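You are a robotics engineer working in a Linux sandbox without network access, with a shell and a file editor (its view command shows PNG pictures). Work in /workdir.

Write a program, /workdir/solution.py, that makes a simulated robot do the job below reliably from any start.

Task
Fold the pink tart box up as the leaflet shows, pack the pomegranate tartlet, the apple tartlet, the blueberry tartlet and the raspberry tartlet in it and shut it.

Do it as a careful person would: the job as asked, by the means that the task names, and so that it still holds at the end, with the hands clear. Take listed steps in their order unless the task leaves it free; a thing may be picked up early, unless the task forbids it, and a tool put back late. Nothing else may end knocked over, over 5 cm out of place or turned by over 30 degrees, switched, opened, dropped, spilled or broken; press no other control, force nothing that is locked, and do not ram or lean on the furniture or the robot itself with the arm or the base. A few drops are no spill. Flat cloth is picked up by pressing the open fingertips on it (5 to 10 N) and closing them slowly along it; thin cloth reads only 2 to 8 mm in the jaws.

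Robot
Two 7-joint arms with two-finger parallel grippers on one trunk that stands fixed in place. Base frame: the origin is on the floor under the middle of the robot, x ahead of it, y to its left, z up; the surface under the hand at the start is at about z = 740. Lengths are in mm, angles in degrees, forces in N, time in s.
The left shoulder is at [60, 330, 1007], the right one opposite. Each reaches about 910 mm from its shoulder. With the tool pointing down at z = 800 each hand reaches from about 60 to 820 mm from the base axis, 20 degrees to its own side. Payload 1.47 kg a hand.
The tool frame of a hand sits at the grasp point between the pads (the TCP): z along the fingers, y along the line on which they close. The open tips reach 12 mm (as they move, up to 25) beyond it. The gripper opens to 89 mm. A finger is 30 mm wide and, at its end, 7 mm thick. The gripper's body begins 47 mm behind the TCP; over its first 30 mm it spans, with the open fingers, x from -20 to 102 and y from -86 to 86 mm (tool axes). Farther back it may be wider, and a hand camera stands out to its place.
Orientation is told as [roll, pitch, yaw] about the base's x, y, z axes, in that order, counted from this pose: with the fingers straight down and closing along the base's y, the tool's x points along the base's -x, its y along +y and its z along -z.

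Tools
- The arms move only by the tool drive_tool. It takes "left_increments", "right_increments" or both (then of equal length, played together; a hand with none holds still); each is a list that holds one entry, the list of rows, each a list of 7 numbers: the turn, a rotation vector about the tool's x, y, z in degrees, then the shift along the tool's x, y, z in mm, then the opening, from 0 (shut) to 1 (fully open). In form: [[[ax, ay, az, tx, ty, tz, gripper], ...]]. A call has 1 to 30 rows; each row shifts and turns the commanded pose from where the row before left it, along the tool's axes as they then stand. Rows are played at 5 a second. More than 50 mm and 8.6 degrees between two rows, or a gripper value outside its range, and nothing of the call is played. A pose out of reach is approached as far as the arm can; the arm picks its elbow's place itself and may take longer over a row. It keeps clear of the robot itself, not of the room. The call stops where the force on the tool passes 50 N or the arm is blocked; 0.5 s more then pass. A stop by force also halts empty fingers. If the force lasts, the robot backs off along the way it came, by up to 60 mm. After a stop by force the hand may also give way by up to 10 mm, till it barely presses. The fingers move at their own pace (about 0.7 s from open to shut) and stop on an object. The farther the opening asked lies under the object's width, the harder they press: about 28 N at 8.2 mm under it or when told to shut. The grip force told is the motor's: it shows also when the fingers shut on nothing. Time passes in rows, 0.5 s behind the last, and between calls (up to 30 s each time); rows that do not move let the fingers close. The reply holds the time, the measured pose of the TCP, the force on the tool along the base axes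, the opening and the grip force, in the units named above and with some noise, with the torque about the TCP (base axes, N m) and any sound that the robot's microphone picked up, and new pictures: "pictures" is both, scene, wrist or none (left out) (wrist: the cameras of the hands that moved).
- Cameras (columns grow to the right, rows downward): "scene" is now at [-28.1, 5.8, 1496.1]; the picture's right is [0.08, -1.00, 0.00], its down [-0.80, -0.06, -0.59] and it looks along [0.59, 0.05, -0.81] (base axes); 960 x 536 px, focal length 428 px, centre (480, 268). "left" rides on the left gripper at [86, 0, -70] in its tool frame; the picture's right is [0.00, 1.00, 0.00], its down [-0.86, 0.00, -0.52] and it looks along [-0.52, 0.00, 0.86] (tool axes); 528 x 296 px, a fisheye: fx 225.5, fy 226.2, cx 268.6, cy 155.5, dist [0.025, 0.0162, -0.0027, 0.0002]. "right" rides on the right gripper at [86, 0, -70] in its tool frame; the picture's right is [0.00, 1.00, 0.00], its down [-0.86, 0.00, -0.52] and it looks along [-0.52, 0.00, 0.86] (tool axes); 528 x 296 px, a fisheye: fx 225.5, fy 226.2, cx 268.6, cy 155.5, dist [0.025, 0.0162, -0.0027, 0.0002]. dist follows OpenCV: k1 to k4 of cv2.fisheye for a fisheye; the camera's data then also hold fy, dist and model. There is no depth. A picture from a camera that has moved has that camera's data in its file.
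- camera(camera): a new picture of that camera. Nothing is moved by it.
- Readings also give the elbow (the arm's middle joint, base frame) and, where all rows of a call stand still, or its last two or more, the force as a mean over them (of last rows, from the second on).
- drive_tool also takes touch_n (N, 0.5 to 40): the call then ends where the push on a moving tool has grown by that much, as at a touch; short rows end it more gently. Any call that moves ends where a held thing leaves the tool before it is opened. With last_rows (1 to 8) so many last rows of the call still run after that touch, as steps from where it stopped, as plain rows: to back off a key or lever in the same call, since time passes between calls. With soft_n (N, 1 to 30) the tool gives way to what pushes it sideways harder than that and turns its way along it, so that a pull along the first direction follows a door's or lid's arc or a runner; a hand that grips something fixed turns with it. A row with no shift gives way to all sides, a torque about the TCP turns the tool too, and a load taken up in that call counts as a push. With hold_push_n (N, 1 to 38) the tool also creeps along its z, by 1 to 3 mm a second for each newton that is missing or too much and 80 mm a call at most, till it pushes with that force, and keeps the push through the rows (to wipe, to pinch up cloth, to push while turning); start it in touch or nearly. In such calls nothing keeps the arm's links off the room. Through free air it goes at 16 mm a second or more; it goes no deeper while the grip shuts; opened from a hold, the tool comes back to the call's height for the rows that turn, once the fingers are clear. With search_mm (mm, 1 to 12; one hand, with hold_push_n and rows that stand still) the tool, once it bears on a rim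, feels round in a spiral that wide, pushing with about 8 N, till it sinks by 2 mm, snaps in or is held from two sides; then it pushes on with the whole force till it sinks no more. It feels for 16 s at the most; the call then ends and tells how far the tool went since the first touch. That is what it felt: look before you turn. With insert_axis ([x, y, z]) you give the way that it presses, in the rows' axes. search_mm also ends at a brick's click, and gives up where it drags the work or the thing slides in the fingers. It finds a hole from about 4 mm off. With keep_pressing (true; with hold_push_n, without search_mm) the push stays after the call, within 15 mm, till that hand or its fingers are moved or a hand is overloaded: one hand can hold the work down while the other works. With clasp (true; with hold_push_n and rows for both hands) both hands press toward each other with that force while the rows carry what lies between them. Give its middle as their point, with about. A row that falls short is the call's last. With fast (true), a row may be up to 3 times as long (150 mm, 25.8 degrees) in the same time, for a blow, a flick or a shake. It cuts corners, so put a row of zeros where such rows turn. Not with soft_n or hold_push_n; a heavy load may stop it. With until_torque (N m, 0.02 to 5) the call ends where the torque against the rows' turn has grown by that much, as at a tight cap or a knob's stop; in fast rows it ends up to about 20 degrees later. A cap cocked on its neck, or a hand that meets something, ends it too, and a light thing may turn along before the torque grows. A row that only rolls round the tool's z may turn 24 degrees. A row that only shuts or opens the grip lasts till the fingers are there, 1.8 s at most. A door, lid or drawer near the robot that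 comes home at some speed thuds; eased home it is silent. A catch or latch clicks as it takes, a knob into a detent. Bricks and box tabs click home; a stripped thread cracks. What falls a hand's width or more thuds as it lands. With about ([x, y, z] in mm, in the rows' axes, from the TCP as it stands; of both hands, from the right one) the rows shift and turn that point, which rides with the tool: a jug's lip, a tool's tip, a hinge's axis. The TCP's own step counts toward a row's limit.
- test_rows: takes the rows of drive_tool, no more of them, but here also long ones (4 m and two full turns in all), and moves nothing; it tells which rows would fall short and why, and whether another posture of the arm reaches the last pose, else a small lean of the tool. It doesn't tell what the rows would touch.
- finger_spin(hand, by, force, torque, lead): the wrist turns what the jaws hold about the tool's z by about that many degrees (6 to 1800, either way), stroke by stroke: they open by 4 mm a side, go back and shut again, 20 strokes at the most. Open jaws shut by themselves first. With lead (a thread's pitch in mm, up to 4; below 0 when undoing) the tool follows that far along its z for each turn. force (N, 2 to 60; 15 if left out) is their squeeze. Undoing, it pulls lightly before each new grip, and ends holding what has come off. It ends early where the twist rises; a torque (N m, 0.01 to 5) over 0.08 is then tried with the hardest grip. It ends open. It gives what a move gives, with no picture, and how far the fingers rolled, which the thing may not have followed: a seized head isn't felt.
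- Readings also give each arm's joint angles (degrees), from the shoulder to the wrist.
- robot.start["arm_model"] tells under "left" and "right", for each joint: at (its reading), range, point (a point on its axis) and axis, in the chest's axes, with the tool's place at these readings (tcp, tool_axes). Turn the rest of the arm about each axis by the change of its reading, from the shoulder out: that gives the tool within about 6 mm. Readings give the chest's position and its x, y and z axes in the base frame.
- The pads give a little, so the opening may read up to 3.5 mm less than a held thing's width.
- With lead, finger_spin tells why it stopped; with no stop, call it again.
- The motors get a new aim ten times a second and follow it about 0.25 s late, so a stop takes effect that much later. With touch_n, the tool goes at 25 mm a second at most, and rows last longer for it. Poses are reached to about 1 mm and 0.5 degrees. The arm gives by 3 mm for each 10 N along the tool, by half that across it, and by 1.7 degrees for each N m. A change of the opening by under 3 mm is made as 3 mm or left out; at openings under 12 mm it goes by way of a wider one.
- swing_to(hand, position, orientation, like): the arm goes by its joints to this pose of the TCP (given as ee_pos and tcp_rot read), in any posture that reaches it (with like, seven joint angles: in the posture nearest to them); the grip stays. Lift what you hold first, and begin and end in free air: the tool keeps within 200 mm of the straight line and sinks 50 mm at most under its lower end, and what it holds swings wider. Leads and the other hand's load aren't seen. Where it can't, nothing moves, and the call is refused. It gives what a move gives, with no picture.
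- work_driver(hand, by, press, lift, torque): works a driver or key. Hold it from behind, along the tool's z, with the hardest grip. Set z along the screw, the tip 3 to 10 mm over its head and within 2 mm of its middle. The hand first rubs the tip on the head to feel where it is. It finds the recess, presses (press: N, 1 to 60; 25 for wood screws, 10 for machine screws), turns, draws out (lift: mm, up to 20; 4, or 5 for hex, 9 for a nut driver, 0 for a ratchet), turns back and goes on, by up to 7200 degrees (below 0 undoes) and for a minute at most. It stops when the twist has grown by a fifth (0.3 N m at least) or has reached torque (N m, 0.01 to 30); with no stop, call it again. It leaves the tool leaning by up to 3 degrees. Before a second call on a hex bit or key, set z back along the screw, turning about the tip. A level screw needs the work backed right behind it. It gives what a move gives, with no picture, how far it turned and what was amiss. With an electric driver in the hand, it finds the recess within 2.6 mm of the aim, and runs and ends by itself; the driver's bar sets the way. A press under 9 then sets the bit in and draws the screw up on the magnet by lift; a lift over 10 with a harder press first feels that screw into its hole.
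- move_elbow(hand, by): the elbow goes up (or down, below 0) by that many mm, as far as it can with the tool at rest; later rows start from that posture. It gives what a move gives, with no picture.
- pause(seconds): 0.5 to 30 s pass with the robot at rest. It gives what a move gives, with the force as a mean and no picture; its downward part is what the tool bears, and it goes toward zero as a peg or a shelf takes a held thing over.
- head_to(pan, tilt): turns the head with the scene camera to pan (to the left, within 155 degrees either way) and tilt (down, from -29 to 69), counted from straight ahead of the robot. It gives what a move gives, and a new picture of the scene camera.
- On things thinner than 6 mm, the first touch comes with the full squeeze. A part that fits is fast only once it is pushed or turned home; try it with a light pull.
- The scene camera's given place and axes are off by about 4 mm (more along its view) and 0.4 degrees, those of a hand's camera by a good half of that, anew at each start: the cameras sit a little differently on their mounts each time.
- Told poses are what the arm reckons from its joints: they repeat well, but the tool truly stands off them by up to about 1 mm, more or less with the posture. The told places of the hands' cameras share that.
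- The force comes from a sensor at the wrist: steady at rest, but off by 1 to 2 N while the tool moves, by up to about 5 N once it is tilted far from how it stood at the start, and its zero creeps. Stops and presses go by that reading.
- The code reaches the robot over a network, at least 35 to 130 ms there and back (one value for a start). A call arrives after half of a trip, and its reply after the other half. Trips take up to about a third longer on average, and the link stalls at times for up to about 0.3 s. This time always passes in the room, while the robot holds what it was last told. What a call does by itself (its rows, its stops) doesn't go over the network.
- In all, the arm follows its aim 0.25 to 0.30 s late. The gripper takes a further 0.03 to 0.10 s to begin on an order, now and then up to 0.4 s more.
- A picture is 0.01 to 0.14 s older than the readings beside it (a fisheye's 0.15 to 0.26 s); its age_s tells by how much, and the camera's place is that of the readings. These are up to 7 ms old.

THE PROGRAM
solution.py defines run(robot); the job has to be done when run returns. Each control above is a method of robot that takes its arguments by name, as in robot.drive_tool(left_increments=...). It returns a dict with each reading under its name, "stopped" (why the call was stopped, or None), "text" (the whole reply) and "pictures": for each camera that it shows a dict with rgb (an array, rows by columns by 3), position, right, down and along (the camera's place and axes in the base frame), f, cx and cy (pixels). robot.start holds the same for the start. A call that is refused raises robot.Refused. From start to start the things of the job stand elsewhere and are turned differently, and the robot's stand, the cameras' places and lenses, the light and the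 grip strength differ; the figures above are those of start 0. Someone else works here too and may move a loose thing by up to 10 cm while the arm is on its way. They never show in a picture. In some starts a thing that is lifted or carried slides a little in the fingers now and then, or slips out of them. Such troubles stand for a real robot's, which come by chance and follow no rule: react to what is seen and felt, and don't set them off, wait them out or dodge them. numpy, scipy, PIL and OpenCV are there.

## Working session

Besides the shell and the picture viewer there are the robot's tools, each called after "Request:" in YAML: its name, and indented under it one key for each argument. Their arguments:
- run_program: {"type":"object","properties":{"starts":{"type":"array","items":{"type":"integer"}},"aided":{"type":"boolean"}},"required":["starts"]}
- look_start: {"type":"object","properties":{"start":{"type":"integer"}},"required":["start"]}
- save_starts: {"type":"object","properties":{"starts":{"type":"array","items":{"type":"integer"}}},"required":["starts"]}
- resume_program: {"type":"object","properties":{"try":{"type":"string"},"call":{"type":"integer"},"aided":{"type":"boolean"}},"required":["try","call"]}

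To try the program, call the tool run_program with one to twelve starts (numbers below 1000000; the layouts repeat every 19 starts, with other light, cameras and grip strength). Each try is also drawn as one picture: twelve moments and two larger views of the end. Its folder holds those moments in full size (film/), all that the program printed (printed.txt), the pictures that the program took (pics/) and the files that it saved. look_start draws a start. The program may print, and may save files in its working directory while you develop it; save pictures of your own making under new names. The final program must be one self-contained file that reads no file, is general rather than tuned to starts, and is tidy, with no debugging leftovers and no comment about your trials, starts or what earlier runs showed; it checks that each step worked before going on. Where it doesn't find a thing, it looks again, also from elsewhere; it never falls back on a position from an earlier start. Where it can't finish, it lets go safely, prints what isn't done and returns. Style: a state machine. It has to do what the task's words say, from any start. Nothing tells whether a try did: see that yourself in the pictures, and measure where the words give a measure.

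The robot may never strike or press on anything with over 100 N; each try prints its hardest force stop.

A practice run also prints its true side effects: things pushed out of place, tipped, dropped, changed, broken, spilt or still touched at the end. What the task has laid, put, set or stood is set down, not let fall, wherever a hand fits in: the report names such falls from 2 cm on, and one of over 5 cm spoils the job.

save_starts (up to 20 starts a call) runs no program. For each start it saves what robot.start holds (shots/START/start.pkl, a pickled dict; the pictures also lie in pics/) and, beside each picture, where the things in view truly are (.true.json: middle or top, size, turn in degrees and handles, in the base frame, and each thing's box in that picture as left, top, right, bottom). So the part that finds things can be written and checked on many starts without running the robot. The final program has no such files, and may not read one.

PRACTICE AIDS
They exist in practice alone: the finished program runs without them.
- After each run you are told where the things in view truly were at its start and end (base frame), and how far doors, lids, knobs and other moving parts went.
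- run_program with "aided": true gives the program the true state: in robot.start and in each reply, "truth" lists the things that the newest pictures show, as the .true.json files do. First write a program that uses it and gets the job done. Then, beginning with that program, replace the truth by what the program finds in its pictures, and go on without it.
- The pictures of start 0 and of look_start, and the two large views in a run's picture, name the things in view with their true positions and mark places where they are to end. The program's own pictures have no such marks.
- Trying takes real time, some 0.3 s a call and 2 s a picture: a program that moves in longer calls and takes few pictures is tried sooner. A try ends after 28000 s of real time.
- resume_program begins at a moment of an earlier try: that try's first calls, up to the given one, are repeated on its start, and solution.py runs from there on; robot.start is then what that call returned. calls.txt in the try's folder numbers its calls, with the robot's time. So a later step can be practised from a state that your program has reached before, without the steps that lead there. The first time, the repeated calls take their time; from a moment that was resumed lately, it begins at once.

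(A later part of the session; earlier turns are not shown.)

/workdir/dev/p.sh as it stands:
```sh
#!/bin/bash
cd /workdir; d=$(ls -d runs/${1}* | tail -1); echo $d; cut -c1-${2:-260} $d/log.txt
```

```bash
cd /workdir; for e in e6 e9 e10 e11 e16; do echo "#### $e"; cat dev/$e.py; done
```

```text
#### e6
def run(robot):
    g = Rig(robot); B = Box(473, -86, -3); T = Box(455, -232, 0)
    RL = tool(0)
    swing(g, 'left', *B.at((0, 70, 120), RL)[:2])
    press(g, 'left', B, (0, 70, 3), RL, 12, 88.9); report(g, B, 'left', 'pressed')
    for k in (.33, .67, 1):
        M = Box(*(B.o + (T.o - B.o) * k)[:2], B.yaw + (T.yaw - B.yaw) * k)
        p, R, o = M.at((0, 70, 3), RL, 88.9); p[2] = g.pose('left')[0][2]
        g.via('left', [(p, R, o), (p, R, o)], step=12, hold_push_n=12, keep_pressing=True, pictures='wrist'); report(g, M, 'left', 'drag')
    B = true_box(g)
    g.via('left', [B.at((0, 70, 25), RL, 88.9), B.at((0, 50, 25), RL, 0)])
    RH = tool(0, ('x', -12))
    press(g, 'left', B, (0, 20, 3), RH, 30, pictures='wrist'); report(g, B, 'left', 'hold')
    B = true_box(g); h = 'right'
    g.go(h, g=18 / 88.9)
    p, R, o = fork(B, -1, 0, -200, 18)
    swing(g, h, p + V(0, -30, 120), R, [-48, 45, 2, 117, 43, 96, -80])
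    for s in (-1, 1):
        g.via(h, [fork(B, s, 0, -225, 18), fork(B, s, 0, -160, 18)], pictures='both'); report(g, B, h, 'before')
        g.via(h, [fork(B, s, 0, -126, 18), fork(B, s, 0)], step=15, pictures='wrist'); report(g, B, h, 'in')
        for a0, a1 in ((0, 32), (32, 96)):
            g.via(h, [fork(B, s, a) for a in np.arange(a0 + 8, a1 + 1, 8)] + [fork(B, s, a1)], turn=8.2, pictures='wrist'); report(g, B, h, f'roll {a1}'); print(g.last['right_moment'])
        g.via(h, [fork(B, s, a) for a in np.arange(88, 55, -8)] + [fork(B, s, 56, -126, 18), fork(B, s, 56, -225, 18)], turn=8.2, pictures='both'); report(g, B, h, 'out')
        if s < 0: g.via(h, [fork(B, s, 0, -240, 18), fork(B, 1, 0, -240, 18)])
    report(g, B, 'left', 'holder')
#### e9
def run(robot):
    g = Rig(robot); B = Box(458, -242, -2); h = 'right'
    RH = tool(0, ('x', -15)); RP = tool(0, ('x', 15))
    lift(g, 'left', 20)
    hold(g, 'left', B, (0, 30, 3), RH, pictures='wrist'); report(g, B, 'left', 'hold')
    B = true_box(g)
    g.via(h, [B.at((150, -150, 70), tool(0, ('x', 45))), B.at((160, -55, 70), RP)])
    for s, top, dwell in ((1, 168, 15), (-1, 150, 28)):
        A = lambda a, r=38: arc(B, RP, (s * 86.6, -55, 1.5), (s, 0, 0), (0, 0, 1), a, r)
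        g.via(h, [B.at((s * 150, -55, 70), RP), B.at((s * 150, -55, 22), RP), A(90, 30)] + [A(a) for a in (105, 120, 135, 146, top, top, top)], step=25, pictures='wrist'); report(g, B, h, 'side')
        g.note(robot.pause(seconds=dwell)); g.cam(h); report(g, B, h, 'dwell')
        g.via(h, [A(a) for a in (125, 100, 70)] + [B.at((s * 125, -55, 70), RP)] * 2, pictures='wrist'); report(g, B, h, 'free')
    B = true_box(g)
    for s, top, dwell in ((-1, 165, 3), (1, 158, 8)):
        E = lambda e, r=40: arc(B, RP, (s * 87, -88.3, 10), (0, -1, 0), (-s, 0, 0), e, r)
        g.via(h, [B.at((s * 145, -125, 70), RP), B.at((s * 145, -125, 14), RP), (None, None), E(0)] + [E(e) for e in range(20, 141, 20)] + [E(top)] * 2, step=25, pictures='wrist'); report(g, B, h, f'ear {top}')
        g.note(robot.pause(seconds=dwell))
        g.via(h, [E(e) for e in (130, 100, 75, 55)] + [B.at((s * 45, -120, 70), RP)] * 2, pictures='wrist'); report(g, B, h, 'free')
    lift(g, 'left', 70)
    g.go('left', *B.at((0, 100, 75), RH))
    g.go('right', *B.at((0, -40, 70), RP))
    hold(g, 'right', B, (0, -40, 3), RP, 20); h = 'left'; report(g, B, 'right', 'hold')
    for s in (-1, 1):
        E = lambda e, r=40: arc(B, RH, (s * 87, 88.3, 12), (0, 1, 0), (-s, 0, 0), e, r)
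        for w in (B.at((s * 145, 125, 70), RH), B.at((s * 145, 125, 30), RH), B.at((s * 145, 125, 14), RH), E(0)):
            g.go(h, *w, step=25); report(g, B, h, 'step', ang=False); print(g.last['left_joint angles'])
        g.via(h, [E(e) for e in range(20, 161, 20)] + [E(160)] * 8 + [E(e) for e in (130, 100, 75, 55)] + [B.at((s * 45, 120, 70), RH)] * 2, step=25, pictures='wrist'); report(g, B, h, 'free')
    B = true_box(g)
    lift(g, 'right', 70)
    g.go(h, *B.at((0, 60, 70), RH))
    hold(g, h, B, (0, 60, 3), RH); h = 'right'
    for s in (1, -1):
        A = lambda a, r=38: arc(B, RP, (s * 86.6, -55, 1.5), (s, 0, 0), (0, 0, 1), a, r)
        g.via(h, [B.at((s * 135, -55, 80), RP), B.at((s * 135, -55, 38), RP), A(94), A(94), A(94), B.at((s * 135, -55, 40), RP), B.at((s * 135, -55, 80), RP)], step=25, pictures='wrist'); report(g, B, h, 'side')
    B = true_box(g)
    lean = lambda a: tool(0, ('x', np.interp(a, (70, 190), (45, 0))))
    F = lambda f, t, r=36: arc(B, lean(f + t), chain(f, t), (0, -1, 0), (0, 0, 1), f + t, r)
    g.via(h, [B.at((0, -230, 60), lean(0)), B.at((0, -235, -28), lean(0)), F(-16, 0)] + [F(*w) for w in [(0, 0), (10, 2), (20, 4), (30, 6), (40, 9), (50, 12), (60, 14), (70, 16), (80, 19), (88, 22), (88, 22)]], pictures='wrist'); report(g, B, h, 'front up')
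    for way in ([(90, 40), (90, 55), (90, 70)], [(90, 85), (90, 100)], [(90, 115), (90, 130)]):
        g.via(h, [F(*w) for w in way + way[-1:]], pictures='wrist'); report(g, B, h, f'front {way[-1]}')
#### e10
def run(robot):
    g = Rig(robot); B = Box(464, -257, -4); h = 'right'
    RH = tool(0, ('x', -15)); RP = tool(0, ('x', 15))
    lean = lambda a: tool(0, ('x', np.interp(a, (70, 190), (45, 0))))
    F = lambda f, t, r=36: arc(B, lean(f + t), chain(f, t), (0, -1, 0), (0, 0, 1), f + t, r)
    g.via(h, [F(90, 140)] * 8, pictures='wrist'); report(g, B, h, 'deeper')
    RA = tool(0, ('x', 42)); A = lambda y, z: B.at((0, y, z), RA, 88.9, (0, 44.45, 0))
    g.via(h, [F(90, 100), F(90, 70), F(90, 40), B.at((0, -100, 115), RA), B.at((0, -150, 115), RA), A(-180, 75), A(-150, 30), A(-130, 20), A(-130, 20)], pictures='wrist'); report(g, B, h, 'entered')
    g.via(h, [A(-91.6 - 40 * cs(f)[0], 40 * cs(f)[1]) for f in (45, 60, 75, 85, 93, 93)], pictures='wrist'); report(g, B, h, 'front up')
    for way in ((150, 165, 180), (195, 210, 225), (235, 245, 255), (262, 270)):
        g.via(h, [squeeze(B, a) for a in way for _ in range(2)], pictures='wrist'); report(g, B, h, f'squeeze {way[-1]}'); print(sounds(g), g.last['right_finger_force'])
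    g.via(h, [B.at((0, -88.3, 15), tool(0), 3)] * 4, pictures='wrist'); report(g, B, h, 'pinch'); print(sounds(g), g.last['right_finger_force'])
    g.via(h, [B.at((0, -88.3, 15), tool(0), 30)] * 6, pictures='both'); report(g, B, h, 'released'); print(g.last['text'])
#### e11
def run(robot):
    g = Rig(robot); B = Box(464, -257, -4); h = 'right'
    RH = tool(0, ('x', -15)); RP = tool(0, ('x', 15)); RV = tool(0)
    for o, z in ((24, 14), (18, 17), (13, 20), (8, 22), (3, 22), (3, 16)):
        g.via(h, [B.at((0, -93.1 + max(o, 9.7) / 2, z), RV, o)] * 2, pictures='wrist'); report(g, B, h, f'pinch {o}'); print(sounds(g), g.last['right_finger_force'])
    g.via(h, [B.at((0, -88.3, 16), RV, 40)] * 6, pictures='wrist'); report(g, B, h, 'released'); print(sounds(g))
    if g.truth['pink tart box inner wall']['now'] < 75: return
    g.via(h, [B.at((0, -88.3, 20), RV, 2)] * 4); lift(g, 'left', 90)
    B = Box(450, -160, 0)
    g.both([B.at((0, 160, 90), RH)], [B.at((0, -88.3, 20), RV, 2)] * 2, step=25, pictures='wrist'); report(g, B, h, 'moved')
    B = true_box(g); h = 'left'; s = 1
    E = lambda e, r=40: arc(B, RH, (s * 87, 88.3, 12), (0, 1, 0), (-s, 0, 0), e, r)
    g.via(h, [B.at((s * 124, 70, 80), RH), B.at((s * 124, 70, 14), RH), (None, None), E(-20)] + [E(e) for e in range(0, 161, 20)] + [E(162)] * 12 + [E(e) for e in (130, 100, 75, 55)] + [B.at((s * 45, 120, 80), RH)] * 2, step=30, pictures='wrist'); report(g, B, h, 'ear')
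    RA = tool(0, ('x', -45))
    g.via(h, [B.at((0, 385, 80), RA), B.at((0, 385, 7), RA)])
    C = pitched(B, 9)
    g.via('right', [C.at((0, -88.3, 20), RV, 2)] * 3, turn=3, pictures='both'); report(g, B, 'right', 'pitched'); print(sounds(g), g.truth['pink tart box lid flap']['centre'])
    g.go(h, *B.at((0, 335, 7), RA), step=20)
    g.via('right', [B.at((0, -88.3, 19), RV, 2)] * 3, turn=3, pictures='both'); report(g, B, 'right', 'level')
    for way in (range(5, 46, 5), range(50, 91, 5)):
        g.via(h, [arc(B, tool(0, ('x', -np.interp(a, (0, 45, 90), (45, 45, 30)))), (0, 91.6, 1.5), (0, 1, 0), (0, 0, 1), a, np.interp(a, (0, 45, 90), (243, 225, 200))) for a in way] + [(None, None)], pictures='wrist'); report(g, B, h, 'lid')
    g.via(h, [arc(B, RA, (0, 91.6, 1.5), (0, 1, 0), (0, 0, 1), a, 230) for a in (80, 65, 50, 35, 25, 25, 25)], pictures='both'); report(g, B, h, 'free')
#### e16
RH = tool(0, ('x', -15)); RP = tool(0, ('x', 28)); RV = tool(0); RA = tool(0, ('x', -45))
def grab(g, B):
    g.via('right', [B.at((0, -88.3, 80), RV, 40), B.at((0, -88.3, 20), RV, 40)] + [B.at((0, -88.3, 20), RV, 2)] * 4); report(g, B, 'right', 'grab', ang=False)
def under(g, B, x, y):
    g.via('left', [B.at((x, y + 55, 60), RA), B.at((x, y + 55, 7), RA)])
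    g.via('right', [pitched(B, 8).at((0, -88.3, 20), RV, 2)] * 3, turn=3)
    g.go('left', *B.at((x, y, 7), RA), step=20)
    g.via('right', [B.at((0, -88.3, 19), RV, 2)] * 3, turn=3)
def pin(g, B, x, y):
    g.via('right', [B.at((0, -88.3, 20), RV, 40)] * 3 + [B.at((0, -88.3, 80), RV, 40), B.at((x, y, 80), RP, 0), B.at((x, y, 30), RP, 0)])
    g.go('right', *B.at((x, y, 10), RP), step=10)
    hold(g, 'right', B, (x, y, 4), RP, 28, pictures='wrist'); report(g, B, 'right', 'hold')
def lid(B, R, b, a, s): c = cs(b); return arc(B, R, (0, 91.6 + 51.1 * c[0], 1.5 + 51.1 * c[1]), (0, 1, 0), (0, 0, 1), a, s)
def claw(B, phi, o=88.9):
    c, s = cs(phi); P = V(0, 91.6 - 79 * c + 1.5 * s, 52.6 + 79 * s + 1.5 * c)
    lam = np.degrees(np.arccos((94.5 - P[1]) / 88.9))
    return B.at(P, tool(0, ('x', -lam)), o, (0, o / 2, 0))
def tuck(B, phi, f, r=23):
    c, s = cs(phi); return arc(B, tool(0, ('x', 38)), (0, 91.6 - 173 * c, 52.6 + 173 * s), (0, 1, 0), (0, 0, 1), 180 - phi + f, r)
def finish(g, B):
    h = 'left'; RB = tool(0, ('x', 38))
    g.via('right', [B.at((0, -88.3, 20), RV, 40)] * 3 + [B.at((0, -88.3, 75), RV, 40), B.at((0, -115, 75), RB, 0), B.at((0, -110, 38), RB, 0)], pictures='wrist')
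    B = true_box(g)
    g.via('right', [B.at((0, -99, 38), RB, 0)] * 2)
    lean = lambda a: tool(0, ('x', -np.interp(a, (75, 100, 155), (55, 45, 32))))
    g.via(h, [lid(B, lean(0), 20, 25, 150)] + [lid(B, lean(b + 12), b, b + 12, 79) for b in range(18, 89, 7)] + [(None, None)], pictures='both'); report(g, B, h, 'up')
    g.via(h, [lid(B, lean(a), 89, a, 79) for a in range(105, 156, 7)] + [(None, None)] * 8, pictures='both'); report(g, B, h, 'down')
    g.via(h, [claw(B, 25, o) for o in (0, 15, 30, 45, 60, 75, 88.9, 88.9, 88.9)], pictures='both'); report(g, B, h, 'claw')
    h = 'right'
    g.via(h, [B.at((0, -135, 45), RB), B.at((0, -130, 125), RB), tuck(B, 25, 40)], step=25, pictures='both'); report(g, B, h, 'at flap')
    for way in ((55, 70, 80), (90, 100, 110, 116)):
        g.via(h, [tuck(B, 25, f) for f in way + way[-1:]], pictures='both'); report(g, B, h, f'flap {way[-1]}'); print(g.force('left'))
    for way in (((22, 114), (19, 112), (16, 110)), ((13.5, 108), (11.5, 106))):
        way += way[-1:]
        g.play({'left': [claw(B, p) for p, f in way], 'right': [tuck(B, p, f) for p, f in way]}, pictures='both'); report(g, B, h, f'in {way[-1]}'); print(g.force('left'))
    g.via(h, [B.at((0, -105, 66), RB), B.at((0, -105, 100), RB), B.at((0, -62, 98), RP)], step=15, pictures='both'); report(g, B, h, 'off')
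    way = (10, 8, 6, 4, 2, 0, -1, -1)
    g.play({'left': [claw(B, p + 2) for p in way], 'right': [lid(B, RP, 90, 180 - p, 152) for p in way]}, pictures='both'); report(g, B, h, 'shut'); print(g.force('left'), sounds(g))
    g.note(g.r.pause(seconds=5))
    g.both([(g.cmd['left'][0] + V(0, 10, 80), None)], [(g.cmd['right'][0] + V(0, 0, 80), None)], step=10, pictures='both'); report(g, B, h, 'released')
    g.note(g.r.pause(seconds=10)); g.cam('scene'); report(g, B, h, 'later')
def run(robot):
    g = Rig(robot); B = true_box(g)
    g.grip['right'] = 2 / 88.9; g.grip['left'] = 0
    lift(g, 'left', 70)
    B = Box(450, -162, 0)
    g.via('right', [B.at((0, -88.3, 19), RV, 2)] * 3, pictures='wrist'); B = true_box(g); report(g, B, 'right', 'placed')
    h = 'right'
    g.via(h, [B.at((0, -88.3, 20), RV, 40)] * 3 + [B.at((0, -88.3, 70), RV, 40)] + [B.at((0, -88.3, 70), RV, 0)] * 3 + [B.at((0, -88, 60), RV, 0)], pictures='wrist'); B = true_box(g)
    for f in (12, 22, 32):
        hold(g, h, B, (0, -88, 54), RV, f, pictures='wrist'); report(g, B, h, f'roof {f}'); print(sounds(g)); lift(g, h, 30)
    g.cam(h); B = true_box(g); grab(g, B)
    h = 'left'
    under(g, B, 0, 345); pin(g, B, 0, 203)
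    F = lambda a: arc(B, tool(0, ('x', -np.interp(a, (40, 120), (45, 15)))), (0, 315.7, 1.5), (0, 1, 0), (0, 0, 1), a, 30)
    g.via(h, [F(a) for a in (40, 55, 70, 85, 100, 115)] + [F(125)] * 8 + [F(a) for a in (100, 70, 45)] + [B.at((0, 365, 60), RH)], pictures='wrist'); report(g, B, h, 'flap')
    for s in (1, -1):
        lift(g, 'right', 80); B = true_box(g); grab(g, B)
        under(g, B, s * 120, 285); pin(g, B, s * 12, 203); B = true_box(g)
        RW = tool(0, ('x', -20))
        W = lambda a, y=263: arc(B, RW, (s * 82, y, 1.5), (s, 0, 0), (0, 0, 1), a, 31)
        g.via(h, [B.at((s * x, y, z), RA) for x, y, z in ((115, 285, 11), (109, 285, 15), (103, 284, 17), (98, 282, 19), (98, 282, 19))] + [B.at((s * 102, 272, 22), tool(0, ('x', -35))), B.at((s * 102, 263, 26), RW)]
              + [W(a) for a in (100, 115, 130, 145, 160)] + [W(169)] * 15 + [W(a) for a in (140, 110, 80, 60)] + [B.at((s * 125, 275, 70), RH)], pictures='both'); report(g, B, h, 'free')
    lift(g, 'right', 80); B = true_box(g); grab(g, B)
    under(g, B, 0, 298)
    U = lambda a, r=None: arc(B, tool(0, ('x', -np.interp(a, (0, 45, 90), (45, 45, 30)))), (0, 91.6, 1.5), (0, 1, 0), (0, 0, 1), a, r or np.interp(a, (0, 45, 90), (207, 205, 200)))
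    g.via(h, [U(a) for a in range(10, 106, 5)] + [(None, None)] * 15, pictures='both'); report(g, B, h, 'lid')
    g.via(h, [U(a) for a in range(95, 24, -7)] + [(None, None)], pictures='both'); report(g, B, h, 'free'); print(g.truth['pink tart box lid'])
    finish(g, B)
```

```bash
cd /workdir; cat dev/sheet.py; cat dev/t4.py; nproc; free -g; ls shots/0 shots/0/pics; cat shots/0/pics/000_scene.true.json | head -c 5000
```

```text
import sys, cv2, numpy as np, glob
def sheet(files, out='v/a.png', cols=3, w=630, crop=None, flip=False):
    ims = []
    for f in files:
        i = cv2.imread(f)
        if crop: i = i[crop[1]:crop[3], crop[0]:crop[2]]
        if flip and 'scene' not in f: i = cv2.rotate(i, cv2.ROTATE_180)
        h = int(round(w * (i.shape[0] / i.shape[1] if crop else .56)))
        i = cv2.resize(i, (w, h), interpolation=cv2.INTER_CUBIC if w > i.shape[1] else cv2.INTER_AREA)
        cv2.putText(i, f.split('/')[-1][:-4], (4, 16), cv2.FONT_HERSHEY_SIMPLEX, .55, (0, 255, 255), 2)
        ims.append(i)
    while len(ims) % cols: ims.append(ims[0] * 0)
    cv2.imwrite(out, np.vstack([np.hstack(ims[k:k + cols]) for k in range(0, len(ims), cols)]))
if __name__ == '__main__':
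    import argparse
    a = argparse.ArgumentParser(); a.add_argument('pat', nargs='?', default='*'); a.add_argument('-r'); a.add_argument('-c', type=int, default=3); a.add_argument('-w', type=int, default=560)
    a.add_argument('--crop'); a.add_argument('-s', default=':'); a.add_argument('-o', default='v/a.png'); a.add_argument('--flip', action='store_true'); a.add_argument('--film', action='store_true')
    a = a.parse_args()
    run = sorted(glob.glob('runs/' + (a.r or '') + '*'))[-1]
    f = sorted(sum([glob.glob(f"{run}/{'film' if a.film else 'pics'}/*{p}.png") for p in a.pat.split(',')], []))
    f = eval('f[' + a.s + ']'); print(run, [x.split('/')[-1][:-4] for x in f])
    sheet(f, a.o, a.c, a.w, [int(v) for v in a.crop.split(',')] if a.crop else None, a.flip)
import sys; sys.path.insert(0,'dev')
from lib import *
from builtins import print
K={h:Kin(START,h) for h in ('left','right')}
B=Box(459,-241,-1)
for nm,R in (('x-15',tool(0,('x',-15))),('vert',tool(0)),('x-15,y-15',tool(0,('x',-15),('y',15)))):
  q=V(37,43,14,95,0,32,47); print(nm)
  for tip in ((0,30,3),(0,100,75),(-70,112,72),(-140,125,70),(-140,125,12),(-105,128,9),(-45,68,9),(140,125,12)):
    q,e=K['left'].ik(*B.at(tip,R)[:2],q,n=120); print('  ',tip,q,round(e,3))
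2
               total        used        free      shared  buff/cache   available
Mem:               3           0           3           0           0           3
Swap:              0           0           0
shots/0:
pics
start.pkl

shots/0/pics:
000_left.json
000_left.png
000_left.true.json
000_right.json
000_right.png
000_right.true.json
000_scene.json
000_scene.png
000_scene.true.json
{"time_s": 0.0, "things": [{"name": "pink tart box", "centre": [473.0, -86.0, 741.0], "size": [173.0, 183.0, 3.0], "yaw": -3.0, "tilt": 0, "foot_top_z": [740.0, 743.0], "box": [495, 254, 588, 333]}, {"name": "pomegranate tartlet", "centre": [685.0, 151.0, 761.0], "size": [54.0, 54.0, 27.0], "yaw": -86.0, "tilt": 0, "foot_top_z": [748.0, 775.0], "box": [434, 197, 455, 216]}, {"name": "pink tart box inside", "top": [473.0, -84.0, 743.0], "size": [146.0, 146.0], "yaw": -3.0}, {"name": "apple tartlet", "centre": [692.0, 59.0, 761.0], "size": [54.0, 54.0, 27.0], "yaw": -46.0, "tilt": 0, "foot_top_z": [748.0, 775.0], "box": [471, 197, 494, 216]}, {"name": "blueberry tartlet", "centre": [699.0, -32.0, 761.0], "size": [54.0, 54.0, 27.0], "yaw": -6.0, "tilt": 0, "foot_top_z": [748.0, 775.0], "box": [510, 197, 532, 216]}, {"name": "raspberry tartlet", "centre": [706.0, -124.0, 761.0], "size": [54.0, 54.0, 27.0], "yaw": 34.0, "tilt": 0, "foot_top_z": [748.0, 775.0], "box": [549, 197, 571, 216]}, {"name": "pink tart box left lid wing", "centre": [383.0, 152.0, 741.0], "handles": [[369.0, 165.0, 741.0]], "moves": "turns", "axis": [0.05, 1.0, 0.0], "pivot": [403.0, 148.0, 741.0], "now": 0.0, "shut_open": [90.0, 0.0], "box": [390, 307, 467, 333]}, {"name": "pink tart box lid", "centre": [485.0, 143.0, 741.0], "moves": "turns", "axis": [1.0, -0.05, 0.0], "pivot": [480.0, 57.0, 741.0], "now": 0.0, "shut_open":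 [90.0, 0.0], "box": [387, 246, 481, 317]}, {"name": "pink tart box lid flap", "centre": [491.0, 251.0, 741.0], "handles": [[492.0, 264.0, 741.0]], "moves": "turns", "axis": [1.0, -0.05, 0.0], "pivot": [490.0, 229.0, 741.0], "now": 0.0, "shut_open": [90.0, 0.0], "box": [369, 247, 405, 305]}, {"name": "pink tart box back wall", "centre": [479.0, 31.0, 741.0], "moves": "turns", "axis": [1.0, -0.05, 0.0], "pivot": [478.0, 6.0, 741.0], "now": -0.0, "shut_open": [90.0, 0.0], "box": [469, 252, 504, 322]}, {"name": "pink tart box left back ear", "centre": [367.0, 37.0, 741.0], "handles": [[378.0, 58.0, 741.0]], "moves": "turns", "axis": [1.0, -0.05, 0.0], "pivot": [365.0, 9.0, 741.0], "now": 0.0, "shut_open": [90.0, 0.0], "box": [465, 320, 497, 344]}, {"name": "lolly stick", "centre": [570.0, 360.0, 795.0], "size": [18.0, 18.0, 102.0], "yaw": -90.0, "tilt": 0, "foot_top_z": [744.0, 846.0], "box": [332, 210, 347, 238]}, {"name": "pink tart box front wall", "centre": [466.0, -203.0, 741.0], "moves": "turns", "axis": [-1.0, 0.05, 0.0], "pivot": [468.0, -177.0, 741.0], "now": -0.0, "shut_open": [90.0, 0.0], "box": [587, 263, 615, 337]}, {"name": "pink tart box wall top", "centre": [465.0, -232.0, 741.0], "moves": "turns", "axis": [-1.0, 0.05, 0.0], "pivot": [465.0, -228.0, 741.0], "now": -0.0, "shut_open": [90.0, 0.0], "box": [610, 267, 618, 335]}, {"name": "pink tart box left front ear", "centre": [354.0, -197.0, 741.0], "handles": [[363.0, -220.0, 741.0]], "moves": "turns", "axis": [-1.0, 0.05, 0.0], "pivot": [355.0, -168.0, 741.0], "now": -0.0, "shut_open": [90.0, 0.0], "box": [586, 334, 618, 358]}, {"name": "pink tart box right lid wing", "centre": [587.0, 141.0, 741.0], "handles": [[603.0, 152.0, 741.0]], "moves": "turns", "axis": [-0.05, -1.0, 0.0], "pivot": [567.0, 139.0, 741.0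], "now": 0.0, "shut_open": [90.0, 0.0], "box": [409, 233, 478, 253]}]}
```

```bash
cd /workdir; for r in 012 016 018 019 025; do echo "=== $r"; dev/p.sh $r 230 | head -70; done
```

```text
=== 012
runs/012_start0
swing left t=4.6 [ 26.1  19.1  15.1 107.2  -6.   54.4  40.8] 0.0 -> [26.9, 19.0, 14.2, 107.3, -5.9, 54.4, 40.9] [476.8 -16.  884.1] None
pressed t=8 l tip [ 0.9 69.   3.6] F [-2.3  2.2 11.2] o 89.3   | [473.0, -86.0, 741.0] -3.0 0
drag t=10 l tip [ 2.9 73.   3.5] F [ 0.3  5.  11.9] o 89.7   | [470.0, -124.0, 741.0] -2.0 0
drag t=12 l tip [ 0.8 69.3  3.7] F [ 1.4  4.4 11.8] o 89.3   | [462.0, -169.0, 741.0] -2.0 0
drag t=14 l tip [-0.4 70.1  3.8] F [ 1.4  4.1 11. ] o 89.3   | [455.0, -209.0, 741.0] -1.0 0
  !! ['left hand out of reach, approached as far as the arm can: row 1 (row 1: the arm would meet the other arm; short by 10.0 mm and 0.0 degrees)']
  !! ['left hand out of reach, approached as far as the arm can: row 1 (row 1: the arm would meet the other arm; short by 17.0 mm and 5.0 degrees)']
hold t=18 l tip [-0.2 55.8  3.1] F [-5.1  8.9 29.4] o 0.0   | [457.0, -238.0, 741.0] -2.0 0
swing right t=23.3 [-57.2  38.6  -6.1 114.4  42.1 113.3 -75.1] 0.0 -> [-57.5, 38.8, -5.7, 114.3, 42.1, 113.3, -75.1] [ 329.  -488.2  861.5] None
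before t=25 r tip [-116.7 -159.7    1.4] F [ 1.4 -0.4 -1.8] o 17.9   | [458.0, -239.0, 741.0] -2.0 0
in t=27 r tip [-117.2 -125.6    2.1] F [ 1.3 -0.4 -1.8] o 8.2   | [458.0, -239.0, 741.0] -2.0 0
roll 32 t=29 r tip [-113.1 -126.7   17.2] F [-0.5 -1.5 -1.7] o 10.5  back=1 Lbe=1 Lfe=2 L=18 Rbe=1 | [458.0, -240.0, 743.0] -1.0 1
[0.17, -0.14, 0.23]
roll 96 t=31 r tip [ -84.2 -126.4   32.5] F [-0.7 -2.  -0.6] o 10.1  Lbe=1 Lfe=3 L=84 Rbe=1 | [459.0, -240.0, 741.0] -1.0 0
[0.33, -0.04, 0.28]
out t=34 r tip [-104.4 -225.7   27.7] F [ 1.5 -0.1 -1.6] o 18.3  Lbe=1 Lfe=1 L=41 Rbe=1 | [459.0, -240.0, 741.0] -1.0 0
  !! ['right hand out of reach, approached as far as the arm can: row 14 (row 14: the arm is stretched; short by 29.0 mm and 2.0 degrees)']
  !! ['right hand out of reach, approached as far as the arm can: row 1 (row 1: the arm is stretched; short by 32.0 mm and 2.0 degrees)']
before t=38 r tip [  89.1 -240.3    2.7] F [ 1.4 -0.5 -1.9] o 18.3  Lbe=1 Lfe=1 L=41 Rbe=1 | [459.0, -241.0, 741.0] -1.0 0
in t=42 r tip [ 116.  -125.9    1.8] F [ 1.2 -0.6 -1.8] o 9.0  Lbe=1 Lfe=1 L=41 Rbe=1 | [459.0, -241.0, 741.0] -1.0 0
roll 32 t=43 r tip [ 112.5 -126.3   17.3] F [ 3.9 -1.3 -3.2] o 11.7  back=2 Lbe=1 Lfe=1 L=41 Rbe=1 Rfe=2 R=17 | [459.0, -242.0, 745.0] -2.0 2
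[0.09, 0.22, 0.16]
roll 96 t=46 r tip [  84.  -126.4   32.3] F [ 3.8 -1.5 -2.1] o 10.9  back=1 Lbe=1 Lfe=1 L=41 Rbe=1 Rfe=8 R=86 | [458.0, -242.0, 744.0] -2.0 1
[0.33, 0.12, 0.03]
out t=49 r tip [ 103.9 -224.6   26.2] F [ 1.3 -0.6 -1.7] o 17.9  Lbe=1 Lfe=1 L=41 Rbe=1 Rfe=1 R=42 | [458.0, -242.0, 741.0] -2.0 0
holder t=49 l tip [-2.1 80.3  3.2] F [-2.1  3.2 28.6] o 0.0  Lbe=1 Lfe=1 L=41 Rbe=1 Rfe=1 R=42 | [458.0, -242.0, 741.0] -2.0 0
=== 016
runs/016_start0
hold t=54 l tip [-0.1 30.2  3.7] F [-3.3  5.3 28.2] o 0.0  Lbe=1 Lfe=1 L=40 Rbe=1 Rfe=1 R=42 | [456.0, -243.0, 741.0] -2.0 0
side t=61 r tip [ 70.8 -55.6  24.5] F [10.2 -3.2 14.9] o 0.0  Lbe=1 Lfe=1 L=40 Rbe=-21 Rfe=-21 R=145 | [456.0, -244.0, 741.0] -2.0 0
dwell t=76 r tip [ 67.  -55.6  18.8] F [ 8.1 -3.6  7.4] o 0.0  Lbe=1 Lfe=1 L=40 Rbe=-61 Rfe=-59 R=155 | [456.0, -244.0, 741.0] -2.0 0
free t=79 r tip [124.9 -56.1  69.1] F [ 0.2 -0.4 -0.4] o 0.0  Lbe=1 Lfe=1 L=40 Rbe=-34 Rfe=-32 R=93 | [456.0, -244.0, 741.0] -2.0 0
side t=84 r tip [-72.4 -52.9  24. ] F [-8.5 -3.8  7.9] o 0.0  Lbe=-14 Lfe=-14 L=142 Rbe=-34 Rfe=-32 R=93 | [458.0, -244.0, 741.0] -1.0 0
dwell t=113 r tip [-71.3 -52.4  23.7] F [-6.2 -3.   6. ] o 0.0  Lbe=-18 Lfe=-18 L=142 Rbe=-34 Rfe=-32 R=93 | [459.0, -244.0, 741.0] -1.0 0
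free t=114 r tip [-124.8  -55.9   69.9] F [ 0.   0.  -0.4] o 0.0  Lbe=-6 Lfe=-6 L=85 Rbe=-34 Rfe=-32 R=93 | [459.0, -244.0, 741.0] -1.0 0
ear 165 t=119 r tip [-59.8 -55.8   8.2] F [ 1.1 -0.2 -0.3] o 0.0  Lbe=-6 Lfe=163 L=81 Rbe=-34 Rfe=-32 R=93 | [459.0, -244.0, 741.0] -1.0 0
free t=124 r tip [ -45.2 -121.    69.7] F [ 0.3 -0.2 -0.5] o 0.0  Lbe=-6 Lfe=93 L=81 Rbe=-34 Rfe=-32 R=93 | [459.0, -244.0, 741.0] -1.0 0
ear 158 t=130 r tip [ 55.2 -58.7   8.7] F [-0.5 -0.3 -0.4] o 0.0  Lbe=-6 Lfe=93 L=81 Rbe=-34 Rfe=158 R=90 | [459.0, -244.0, 741.0] -1.0 0
free t=140 r tip [  44.5 -121.2   70. ] F [ 0.5 -0.3 -0.5] o 0.0  Lbe=-6 Lfe=93 L=81 Rbe=-34 Rfe=94 R=90 | [459.0, -244.0, 741.0] -1.0 0
hold t=148 r tip [ -0.6 -41.7   2.9] F [-3.7  0.4 22. ] o 0.0  Lbe=-6 Lfe=93 L=81 Rbe=-34 Rfe=94 R=90 | [458.0, -243.0, 741.0] -1.0 0
step t=151 l tip [-148.3  128.6   51.3] F [ 0.  -0.1 -0.3] o 0.0  
[33.3, 15.7, 24.7, 130.9, 4.5, 23.7, 51.8]
step t=152 l tip [-149.2  129.3   11. ] F [ 0.3 -0.1 -0.3] o 0.0  
[35.3, 21.7, 22.3, 131.3, 1.6, 17.5, 53.2]
step t=153 l tip [-149.8  129.2    1.8] F [-0.5  0.3  2.1] o 0.0 stopped in row 1 (left hand):  
[36.0, 23.0, 21.6, 131.4, 0.9, 16.0, 53.5]
step t=154 l tip [-103.9  128.2   12.6] F [-0.1 -0.  -0.6] o 0.0  
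[31.6, 24.8, 22.1, 126.3, 1.8, 18.9, 48.3]
free t=161 l tip [-45.5 120.3  69. ] F [ 0.3 -0.2 -0.5] o 0.0  Lbe=92 Lfe=93 L=78 Rbe=-34 Rfe=94 R=90 | [466.0, -251.0, 741.0] -4.0 0
step t=163 l tip [144.7 125.1  68.8] F [ 0.6 -0.4 -0.1] o 0.0  
[25.2, 50.2, 16.6, 70.1, -0.2, 52.5, 34.3]
step t=164 l tip [148.1 126.2  35.8] F [1.1 2.7 7.2] o 0.0  
[25.2, 52.8, 16.2, 71.2, -0.3, 48.3, 33.5]
step t=165 l tip [154.2 125.2  34. ] F [ 3.6  3.3 20.3] o 0.0  
[25.0, 53.5, 16.2, 70.8, -0.2, 47.1, 33.2]
step t=166 l tip [103.5 128.9  11.4] F [ 0.9 -0.7  0.8] o 0.0  
[25.4, 47.5, 16.6, 85.5, 0.2, 39.3, 34.9]
free t=172 l tip [ 44.5 120.6  69. ] F [ 0.1 -0.1 -0.5] o 0.0  front=1 Lbe=92 Lfe=93 L=78 Rbe=-24 Rfe=93 R=78 | [463.0, -255.0, 741.0] -4.0 0
side t=181 r tip [134.2 -55.2  80.1] F [ 0.3 -0.2 -0.9] o 0.0  front=1 Lbe=92 Lfe=93 L=78 Rbe=-27 Rfe=93 R=92 | [464.0, -256.0, 741.0] -4.0 0
side t=186 r tip [-135.1  -54.1   79.7] F [ 0.5 -0.2 -0.5] o 0.0  front=1 Lbe=92 Lfe=93 L=85 Rbe=-27 Rfe=93 R=92 | [464.0, -257.0, 741.0] -4.0 0
front up t=191 r tip [  0.7 -86.9  90.4] F [ 0.1 -1.8  0.5] o 0.0  front=91 inner=7 Lbe=92 Lfe=93 L=85 Rbe=-27 Rfe=93 R=92 top=8 | [464.0, -257.0, 741.0] -4.0 0
front (90, 70) t=192 r tip [  0.9 -58.4  72.2] F [ 0.1 -3.4  1.7] o 0.0  front=91 inner=13 Lbe=92 Lfe=94 L=85 Rbe=-27 Rfe=95 R=92 top=51 | [464.0, -257.0, 741.0] -4.0 0
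front (90, 100) t=194 r tip [  1.3 -46.7  54.5] F [ 0.4 -2.5  3.9] o 0.0  front=90 inner=23 Lbe=92 Lfe=96 L=86 Rbe=-27 Rfe=94 R=92 top=69 | [464.0, -257.0, 741.0] -4.0 0
front (90, 130) t=195 r tip [  1.9 -49.   34.9] F [ 0.4 -0.1  3.3] o 0.0  front=90 inner=40 Lbe=92 Lfe=94 L=88 Rbe=-27 Rfe=94 R=92 top=82 | [464.0, -257.0, 741.0] -4.0 0
=== 018
runs/018_start0
deeper t=197 r tip [ -0.5 -53.5  28.6] F [1.5 2.1 2.1] o 0.0  front=88 inner=41 Lbe=92 Lfe=90 L=89 Rbe=-27 Rfe=90 R=92 top=93 | [464.0, -257.0, 741.0] -4.0 0
entered t=201 r tip [ -1.1 -97.6  47.6] F [ 0.9 -0.5 -0.9] o 88.9  front=50 inner=20 Lbe=92 Lfe=89 L=85 Rbe=-27 Rfe=90 R=92 top=49 | [464.0, -257.0, 741.0] -4.0 0
front up t=203 r tip [ -1.3 -58.7  68.6] F [ 1.5 -4.5 -1.7] o 88.9  front=90 inner=20 Lbe=92 Lfe=93 L=85 Rbe=-27 Rfe=90 R=92 top=49 | [464.0, -257.0, 741.0] -4.0 0
squeeze 180 t=204 r tip [ -0.9 -69.9  43.7] F [ 1.1 -3.4  2.2] o 49.1  front=90 inner=25 Lbe=92 Lfe=96 L=86 Rbe=-27 Rfe=92 R=91 top=67 | [464.0, -257.0, 741.0] -4.0 0
[] 1.5
squeeze 225 t=207 r tip [ -0.5 -75.3  29.4] F [-0.7 -5.8  7.3] o 35.1  front=91 inner=39 Lbe=92 Lfe=93 L=89 Rbe=-27 Rfe=94 R=91 top=91 | [464.0, -257.0, 741.0] -4.0 0
[] 3.7
squeeze 255 t=209 r tip [  0.3 -82.3  22.7] F [-3.  -4.7 13.5] o 21.4  front=90 inner=59 Lbe=92 Lfe=92 L=90 Rbe=-27 Rfe=92 R=91 top=98 | [464.0, -257.0, 741.0] -4.0 0
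[] 8.4
squeeze 270 t=210 r tip [  0.3 -83.   22.9] F [-3.6  0.9 15.3] o 20.7  front=90 inner=61 Lbe=92 Lfe=90 L=90 Rbe=-27 Rfe=91 R=91 top=97 | [464.0, -257.0, 741.0] -4.0 0
[] 26.0
pinch t=212 r tip [  0.3 -83.7  22.9] F [-6.2  4.4 20.2] o 19.9  front=89 inner=63 Lbe=92 Lfe=90 L=90 Rbe=-27 Rfe=90 R=91 top=97 | [464.0, -257.0, 741.0] -4.0 0
[] 24.4
released t=214 r tip [ -0.3 -86.2  15.2] F [0.6 2.4 4. ] o 30.4  front=89 inner=63 Lbe=92 Lfe=90 L=90 Rbe=-27 Rfe=90 R=91 top=97 | [464.0, -257.0, 741.0] -4.0 0
clock: 214.4
left_ee_pos: [468.4, -189.3, 767.1]
left_tcp_rot: [16.4, 0.7, 175.9]
left_ft_force: [-1.5, 1.9, 26.9]
left_mean force: [-1.59, 2.08, 26.76]
left_still pressing with: 25
left_moment: [0.0, 0.24, -0.06]
left_opening: 0.0
left_finger_force: 21.4
left_joint angles: [34.1, 45.6, 18.5, 92.0, -2.6, 32.2, 43.7]
left_elbow: [253.0, 179.2, 1175.9]
right_ee_pos: [457.7, -343.1, 779.8]
right_tcp_rot: [-0.4, 0.0, 176.1]
right_ft_force: [0.8, 2.3, 4.0]
right_mean force: [0.71, 2.35, 4.0]
right_moment: [0.18, 0.09, -0.02]
right_opening: 30.4
right_finger_force: 1.5
right_joint angles: [11.0, 7.8, -12.6, 143.9, 4.4, 28.6, -1.5]
right_elbow: [150.9, -323.9, 1290.1]
right joints allow a turn about the tool's z of: [180.0, -180.0]
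chest position: [-0.5, 0.1, 1007.0]
chest axes: [[1.0, 0.0, 0.0005], [0.0, 1.0, -0.0003], [-0.0005, 0.0003, 1.0]]
head pan, tilt: [4.6, 53.8]
stops so far: 1, the hardest at 50 N
=== 019
runs/019_start0
pinch 24 t=215 r tip [ -0.1 -82.4  13.6] F [0.8 1.4 2.5] o 25.0  front=89 inner=63 Lbe=92 Lfe=90 L=90 Rbe=-27 Rfe=90 R=91 top=97 | [464.0, -257.0, 741.0] -4.0 0
[] 1.1
pinch 18 t=216 r tip [ -1.1 -83.3  13.8] F [ 3.   5.2 -0.1] o 22.2  front=89 inner=71 Lbe=92 Lfe=90 L=89 Rbe=-27 Rfe=90 R=91 top=91 | [464.0, -257.0, 741.0] -5.0 0
[] 11.6
pinch 13 t=218 r tip [ -1.8 -86.1  16.2] F [ 2.4  5.5 -4.1] o 18.3  back=1 front=89 inner=88 Lbe=92 Lfe=90 L=89 Rbe=-27 Rfe=90 R=91 top=80 | [464.0, -259.0, 743.0] -5.0 1
[] 16.5
pinch 8 t=220 r tip [ -1.8 -89.6  17.7] F [ 1.8  1.5 -4.5] o 10.9  back=1 front=90 inner=109 Lbe=92 Lfe=90 L=88 Rbe=-27 Rfe=90 R=91 top=70 | [464.0, -259.0, 743.0] -5.0 1
[] 8.0
pinch 3 t=221 r tip [ -1.6 -90.4  17.6] F [-0.9  1.  -5.7] o 9.8  back=1 front=90 inner=110 Lbe=92 Lfe=90 L=88 Rbe=-27 Rfe=90 R=91 top=71 | [464.0, -259.0, 743.0] -5.0 1
[] 17.9
pinch 3 t=222 r tip [ -1.1 -90.6  14.9] F [-4.2  1.2  0.7] o 9.8  front=90 inner=108 Lbe=92 Lfe=90 L=88 Rbe=-27 Rfe=90 R=91 top=72 | [464.0, -259.0, 741.0] -5.0 0
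[] 17.3
released t=225 r tip [ -0.6 -91.2  14.2] F [ 0.1 -0.1  0. ] o 40.6  front=90 inner=103 Lbe=92 Lfe=90 L=89 Rbe=-27 Rfe=90 R=91 top=76 | [464.0, -259.0, 741.0] -5.0 0
[]
moved t=230 r tip [ -1.1 -90.9  17.1] F [ 0.1 -0.8  0. ] o 9.8  front=90 inner=103 Lbe=92 Lfe=90 L=89 Rbe=-27 Rfe=90 R=91 top=77 | [450.0, -162.0, 742.0] 0.0 0
ear t=239 l tip [ 44.3 120.4  79.9] F [ 0.3 -0.5 -0.8] o 0.0  front=90 inner=103 Lbe=92 Lfe=90 L=89 Rbe=89 Rfe=90 R=91 top=77 | [450.0, -162.0, 742.0] 0.0 0
pitched t=244 r tip [ -0.5 -94.2  17.4] F [0.3 0.1 0. ] o 9.8  front=90 inner=104 Lbe=92 Lfe=90 L=89 lid=-1 Rbe=89 Rfe=90 R=91 top=77 | [450.0, -166.0, 755.0] 0.0 8
[] [452.0, 169.0, 788.0]
level t=246 r tip [ -0.7 -91.1  16.9] F [-0.2 -1.   2.7] o 9.8  front=90 inner=103 Lbe=92 Lfe=90 L=89 lid=5 Rbe=89 Rfe=90 R=91 top=77 | [450.0, -164.0, 742.0] 0.0 0
lid t=249 l tip [ -1.3 255.9 155. ] F [ 0.7  1.  -0.6] o 0.0  front=90 inner=103 Lbe=92 Lfe=90 L=89 lid=14 flap=2 Rbe=89 Rfe=90 R=91 top=77 | [450.0, -164.0, 743.0] 0.0 1
lid t=252 l tip [ -0.5  97.6 198.4] F [0.  0.5 1.1] o 0.0  front=90 inner=103 Lbe=92 Lfe=90 L=89 lid=50 flap=2 Rbe=89 Rfe=90 R=91 top=78 | [450.0, -164.0, 742.0] 0.0 0
free t=255 l tip [ -1.  304.8  93.1] F [ 1.   0.3 -0.3] o 0.0  front=90 inner=103 Lbe=92 Lfe=90 L=89 lid=18 flap=1 Rbe=89 Rfe=90 R=91 top=78 | [450.0, -164.0, 742.0] 0.0 0
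=== 025
runs/025_start0
placed t=239 r tip [ -0.8 -88.9  18. ] F [-0.3 -0.3 -0.3] o 9.8  front=90 inner=103 Lbe=92 Lfe=90 L=89 Rbe=88 Rfe=90 R=91 top=77 | [451.0, -161.0, 742.0] 0.0 0
roof 12 t=245 r tip [ -0.  -87.3  54.4] F [-0.3  0.4 12.4] o 0.0  front=90 inner=97 Lbe=92 Lfe=90 L=89 Rbe=88 Rfe=90 R=91 top=82 | [451.0, -161.0, 742.0] 0.0 0
['heard: click, click']
roof 22 t=249 r tip [ -0.2 -86.7  53.5] F [-4.9 -0.3 24.6] o 0.0  front=90 inner=90 Lbe=92 Lfe=90 L=89 Rbe=88 Rfe=90 R=91 top=89 | [450.0, -162.0, 742.0] 0.0 0
[]
roof 32 t=254 r tip [ -0.5 -87.1  53.3] F [-5.2 -0.1 34.5] o 0.0  front=90 inner=87 Lbe=92 Lfe=90 L=90 Rbe=88 Rfe=90 R=91 top=92 | [450.0, -161.0, 742.0] 0.0 0
[]
grab t=258 r tip [  0.3 -87.9  19.5] F [ 0.1 -0.4  0. ] o 9.8  
hold t=274 r tip [ -1.1 204.4   3.2] F [-4.2 -1.5 31.1] o 0.0  front=90 inner=88 Lbe=92 Lfe=90 L=90 flap=39 Rbe=88 Rfe=90 R=91 top=92 | [449.0, -164.0, 742.0] 0.0 0
flap t=280 l tip [ -1.4 365.   60.3] F [ 0.  -0.7 -0.8] o 0.0  front=90 inner=88 Lbe=92 Lfe=90 L=90 flap=61 Rbe=88 Rfe=90 R=91 top=92 | [449.0, -164.0, 742.0] 0.0 0
grab t=285 r tip [ -0.4 -88.6  20. ] F [-0.1 -0.4 -0.2] o 9.8  
hold t=300 r tip [ 13.  203.1   3.2] F [-2.  -1.9 30.2] o 0.0  front=90 inner=89 Lbe=92 Lfe=90 L=90 flap=61 Rbe=88 Rfe=90 Rw=42 R=91 top=91 | [446.0, -169.0, 742.0] -1.0 0
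free t=309 l tip [123.4 275.4  69.8] F [ 0.5  0.  -0.8] o 0.0  front=90 inner=90 Lbe=92 Lfe=90 L=90 flap=61 Rbe=88 Rfe=90 Rw=92 R=91 top=91 | [446.0, -169.0, 742.0] -1.0 0
grab t=314 r tip [ -0.2 -87.9  19.4] F [ 0.  -0.5 -0.2] o 9.8  
hold t=331 r tip [-11.  202.6   3.3] F [-2.5 -3.4 29.9] o 0.0  front=90 inner=91 Lbe=92 Lfe=90 Lw=36 L=90 flap=61 Rbe=88 Rfe=90 Rw=92 R=91 top=90 | [453.0, -174.0, 742.0] 0.0 0
free t=340 l tip [-126.1  274.4   69.9] F [ 0.1 -0.1 -0.5] o 0.0  front=90 inner=90 Lbe=92 Lfe=90 Lw=92 L=90 flap=61 Rbe=88 Rfe=90 Rw=92 R=91 top=90 | [454.0, -175.0, 742.0] 0.0 0
grab t=345 r tip [ -1.4 -87.8  18.3] F [-0.3 -0.3 -0.2] o 9.8  
lid t=361 l tip [ -0.1  46.5 192.1] F [ 0.4  1.2 -0.1] o 0.0  back=90 front=90 inner=92 Lbe=92 Lfe=90 Lw=92 L=90 lid=18 flap=62 Rbe=88 Rfe=90 Rw=92 R=91 top=89 | [455.0, -176.0, 743.0] 0.0 1
free t=364 l tip [ -1.1 283.5  82.5] F [ 0.9  0.1 -0.5] o 0.0  back=90 front=90 inner=92 Lbe=92 Lfe=90 Lw=92 L=90 lid=6 flap=62 Rbe=88 Rfe=90 Rw=92 R=91 top=89 | [455.0, -175.0, 742.0] 0.0 0
{'name': 'pink tart box lid', 'centre': [456.0, 20.0, 832.0], 'moves': 'turns', 'axis': [1.0, 0.0, 0.0], 'pivot': [456.0, -43.0, 773.0], 'now': 5.6, 'shut_open': [90.0, 0.0]}
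up t=372 l tip [ -0.3  85.1 126.5] F [ 1.   0.8 -0.5] o 0.0  back=89 front=90 inner=91 Lbe=92 Lfe=90 Lw=92 L=90 lid=10 flap=62 Rbe=88 Rfe=90 Rw=92 R=91 top=88 | [455.0, -175.0, 743.0] 0.0 1
down t=376 l tip [-0.2 20.4 89.9] F [0.2 0.1 0.4] o 0.0  back=90 front=89 inner=91 Lbe=92 Lfe=90 Lw=92 L=90 lid=64 flap=62 Rbe=88 Rfe=90 Rw=92 R=91 top=88 | [455.0, -175.0, 741.0] 0.0 0
claw t=379 l tip [ 0.4 56.  65.4] F [ 0.8 -0.8  6.3] o 86.6  back=85 front=89 inner=91 Lbe=89 Lfe=90 Lw=92 L=90 lid=72 flap=61 Rbe=89 Rfe=90 Rw=92 R=91 top=88 | [455.0, -175.0, 741.0] 0.0 0
at flap t=381 r tip [ -1.4 -82.6 124.4] F [ 0.4 -0.5 -0.9] o 0.0  back=85 front=89 inner=91 Lbe=89 Lfe=90 Lw=92 L=90 lid=72 flap=61 Rbe=89 Rfe=90 Rw=92 R=91 top=88 | [455.0, -175.0, 741.0] 0.0 0
flap 80 t=382 r tip [ -1.4 -84.4 102.7] F [ 0.9 -1.  -0.2] o 0.0  back=85 front=89 inner=91 Lbe=89 Lfe=90 Lw=92 L=90 lid=72 flap=63 Rbe=89 Rfe=90 Rw=92 R=91 top=88 | [455.0, -175.0, 741.0] 0.0 0
[ 0.7 -0.6  5.9]
flap 116 t=384 r tip [ -0.7 -71.8  98. ] F [ 0.5 -4.2  0. ] o 0.0  back=85 front=89 inner=91 Lbe=89 Lfe=90 Lw=92 L=90 lid=72 flap=99 Rbe=89 Rfe=90 Rw=92 R=91 top=88 | [455.0, -175.0, 742.0] 0.0 0
[-0.3  1.5  7.5]
in (16, 110) t=386 r tip [ -1.2 -80.   72.3] F [ 0.3 -3.6 -0.2] o 0.0  back=86 front=89 inner=91 Lbe=89 Lfe=90 Lw=91 L=90 lid=79 flap=96 Rbe=89 Rfe=90 Rw=92 R=91 top=88 | [455.0, -175.0, 741.0] 0.0 0
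[-1.  3.  9.]
in (11.5, 106) t=387 r tip [ -1.  -83.8  59.1] F [ 0.6 -4.7  0. ] o 0.0  back=88 front=89 inner=91 Lbe=89 Lfe=90 Lw=91 L=90 lid=82 flap=93 Rbe=90 Rfe=90 Rw=92 R=91 top=88 | [455.0, -175.0, 741.0] 0.0 0
[-2.7  3.9 11.5]
off t=389 r tip [ -0.3 -61.3  96.6] F [ 0.2 -0.8 -0.4] o 0.0  back=90 front=89 inner=91 Lbe=89 Lfe=90 Lw=91 L=90 lid=80 flap=95 Rbe=90 Rfe=90 Rw=92 R=91 top=88 | [455.0, -175.0, 741.0] 0.0 0
shut t=392 r tip [ -1.4 -54.   53.7] F [ 0.9 -0.9  0.4] o 0.0  back=90 front=89 inner=91 Lbe=89 Lfe=90 Lw=91 L=90 lid=90 flap=90 Rbe=90 Rfe=90 Rw=92 R=91 top=88 | [456.0, -177.0, 741.0] 0.0 0
[-2.6  6.4 17.5] []
released t=400 r tip [ -0.9 -54.3 133. ] F [ 0.4 -0.7 -0.7] o 0.0  back=88 front=89 inner=91 Lbe=89 Lfe=90 Lw=91 L=90 lid=94 flap=86 Rbe=90 Rfe=90 Rw=92 R=91 top=88 | [453.0, -165.0, 742.0] 0.0 0
later t=410 r tip [ -0.9 -54.3 132.9] F [ 0.6 -0.8 -0.8] o 0.0  back=88 front=89 inner=91 Lbe=89 Lfe=90 Lw=91 L=90 lid=94 flap=86 Rbe=90 Rfe=90 Rw=92 R=91 top=88 | [453.0, -165.0, 742.0] 0.0 0
```

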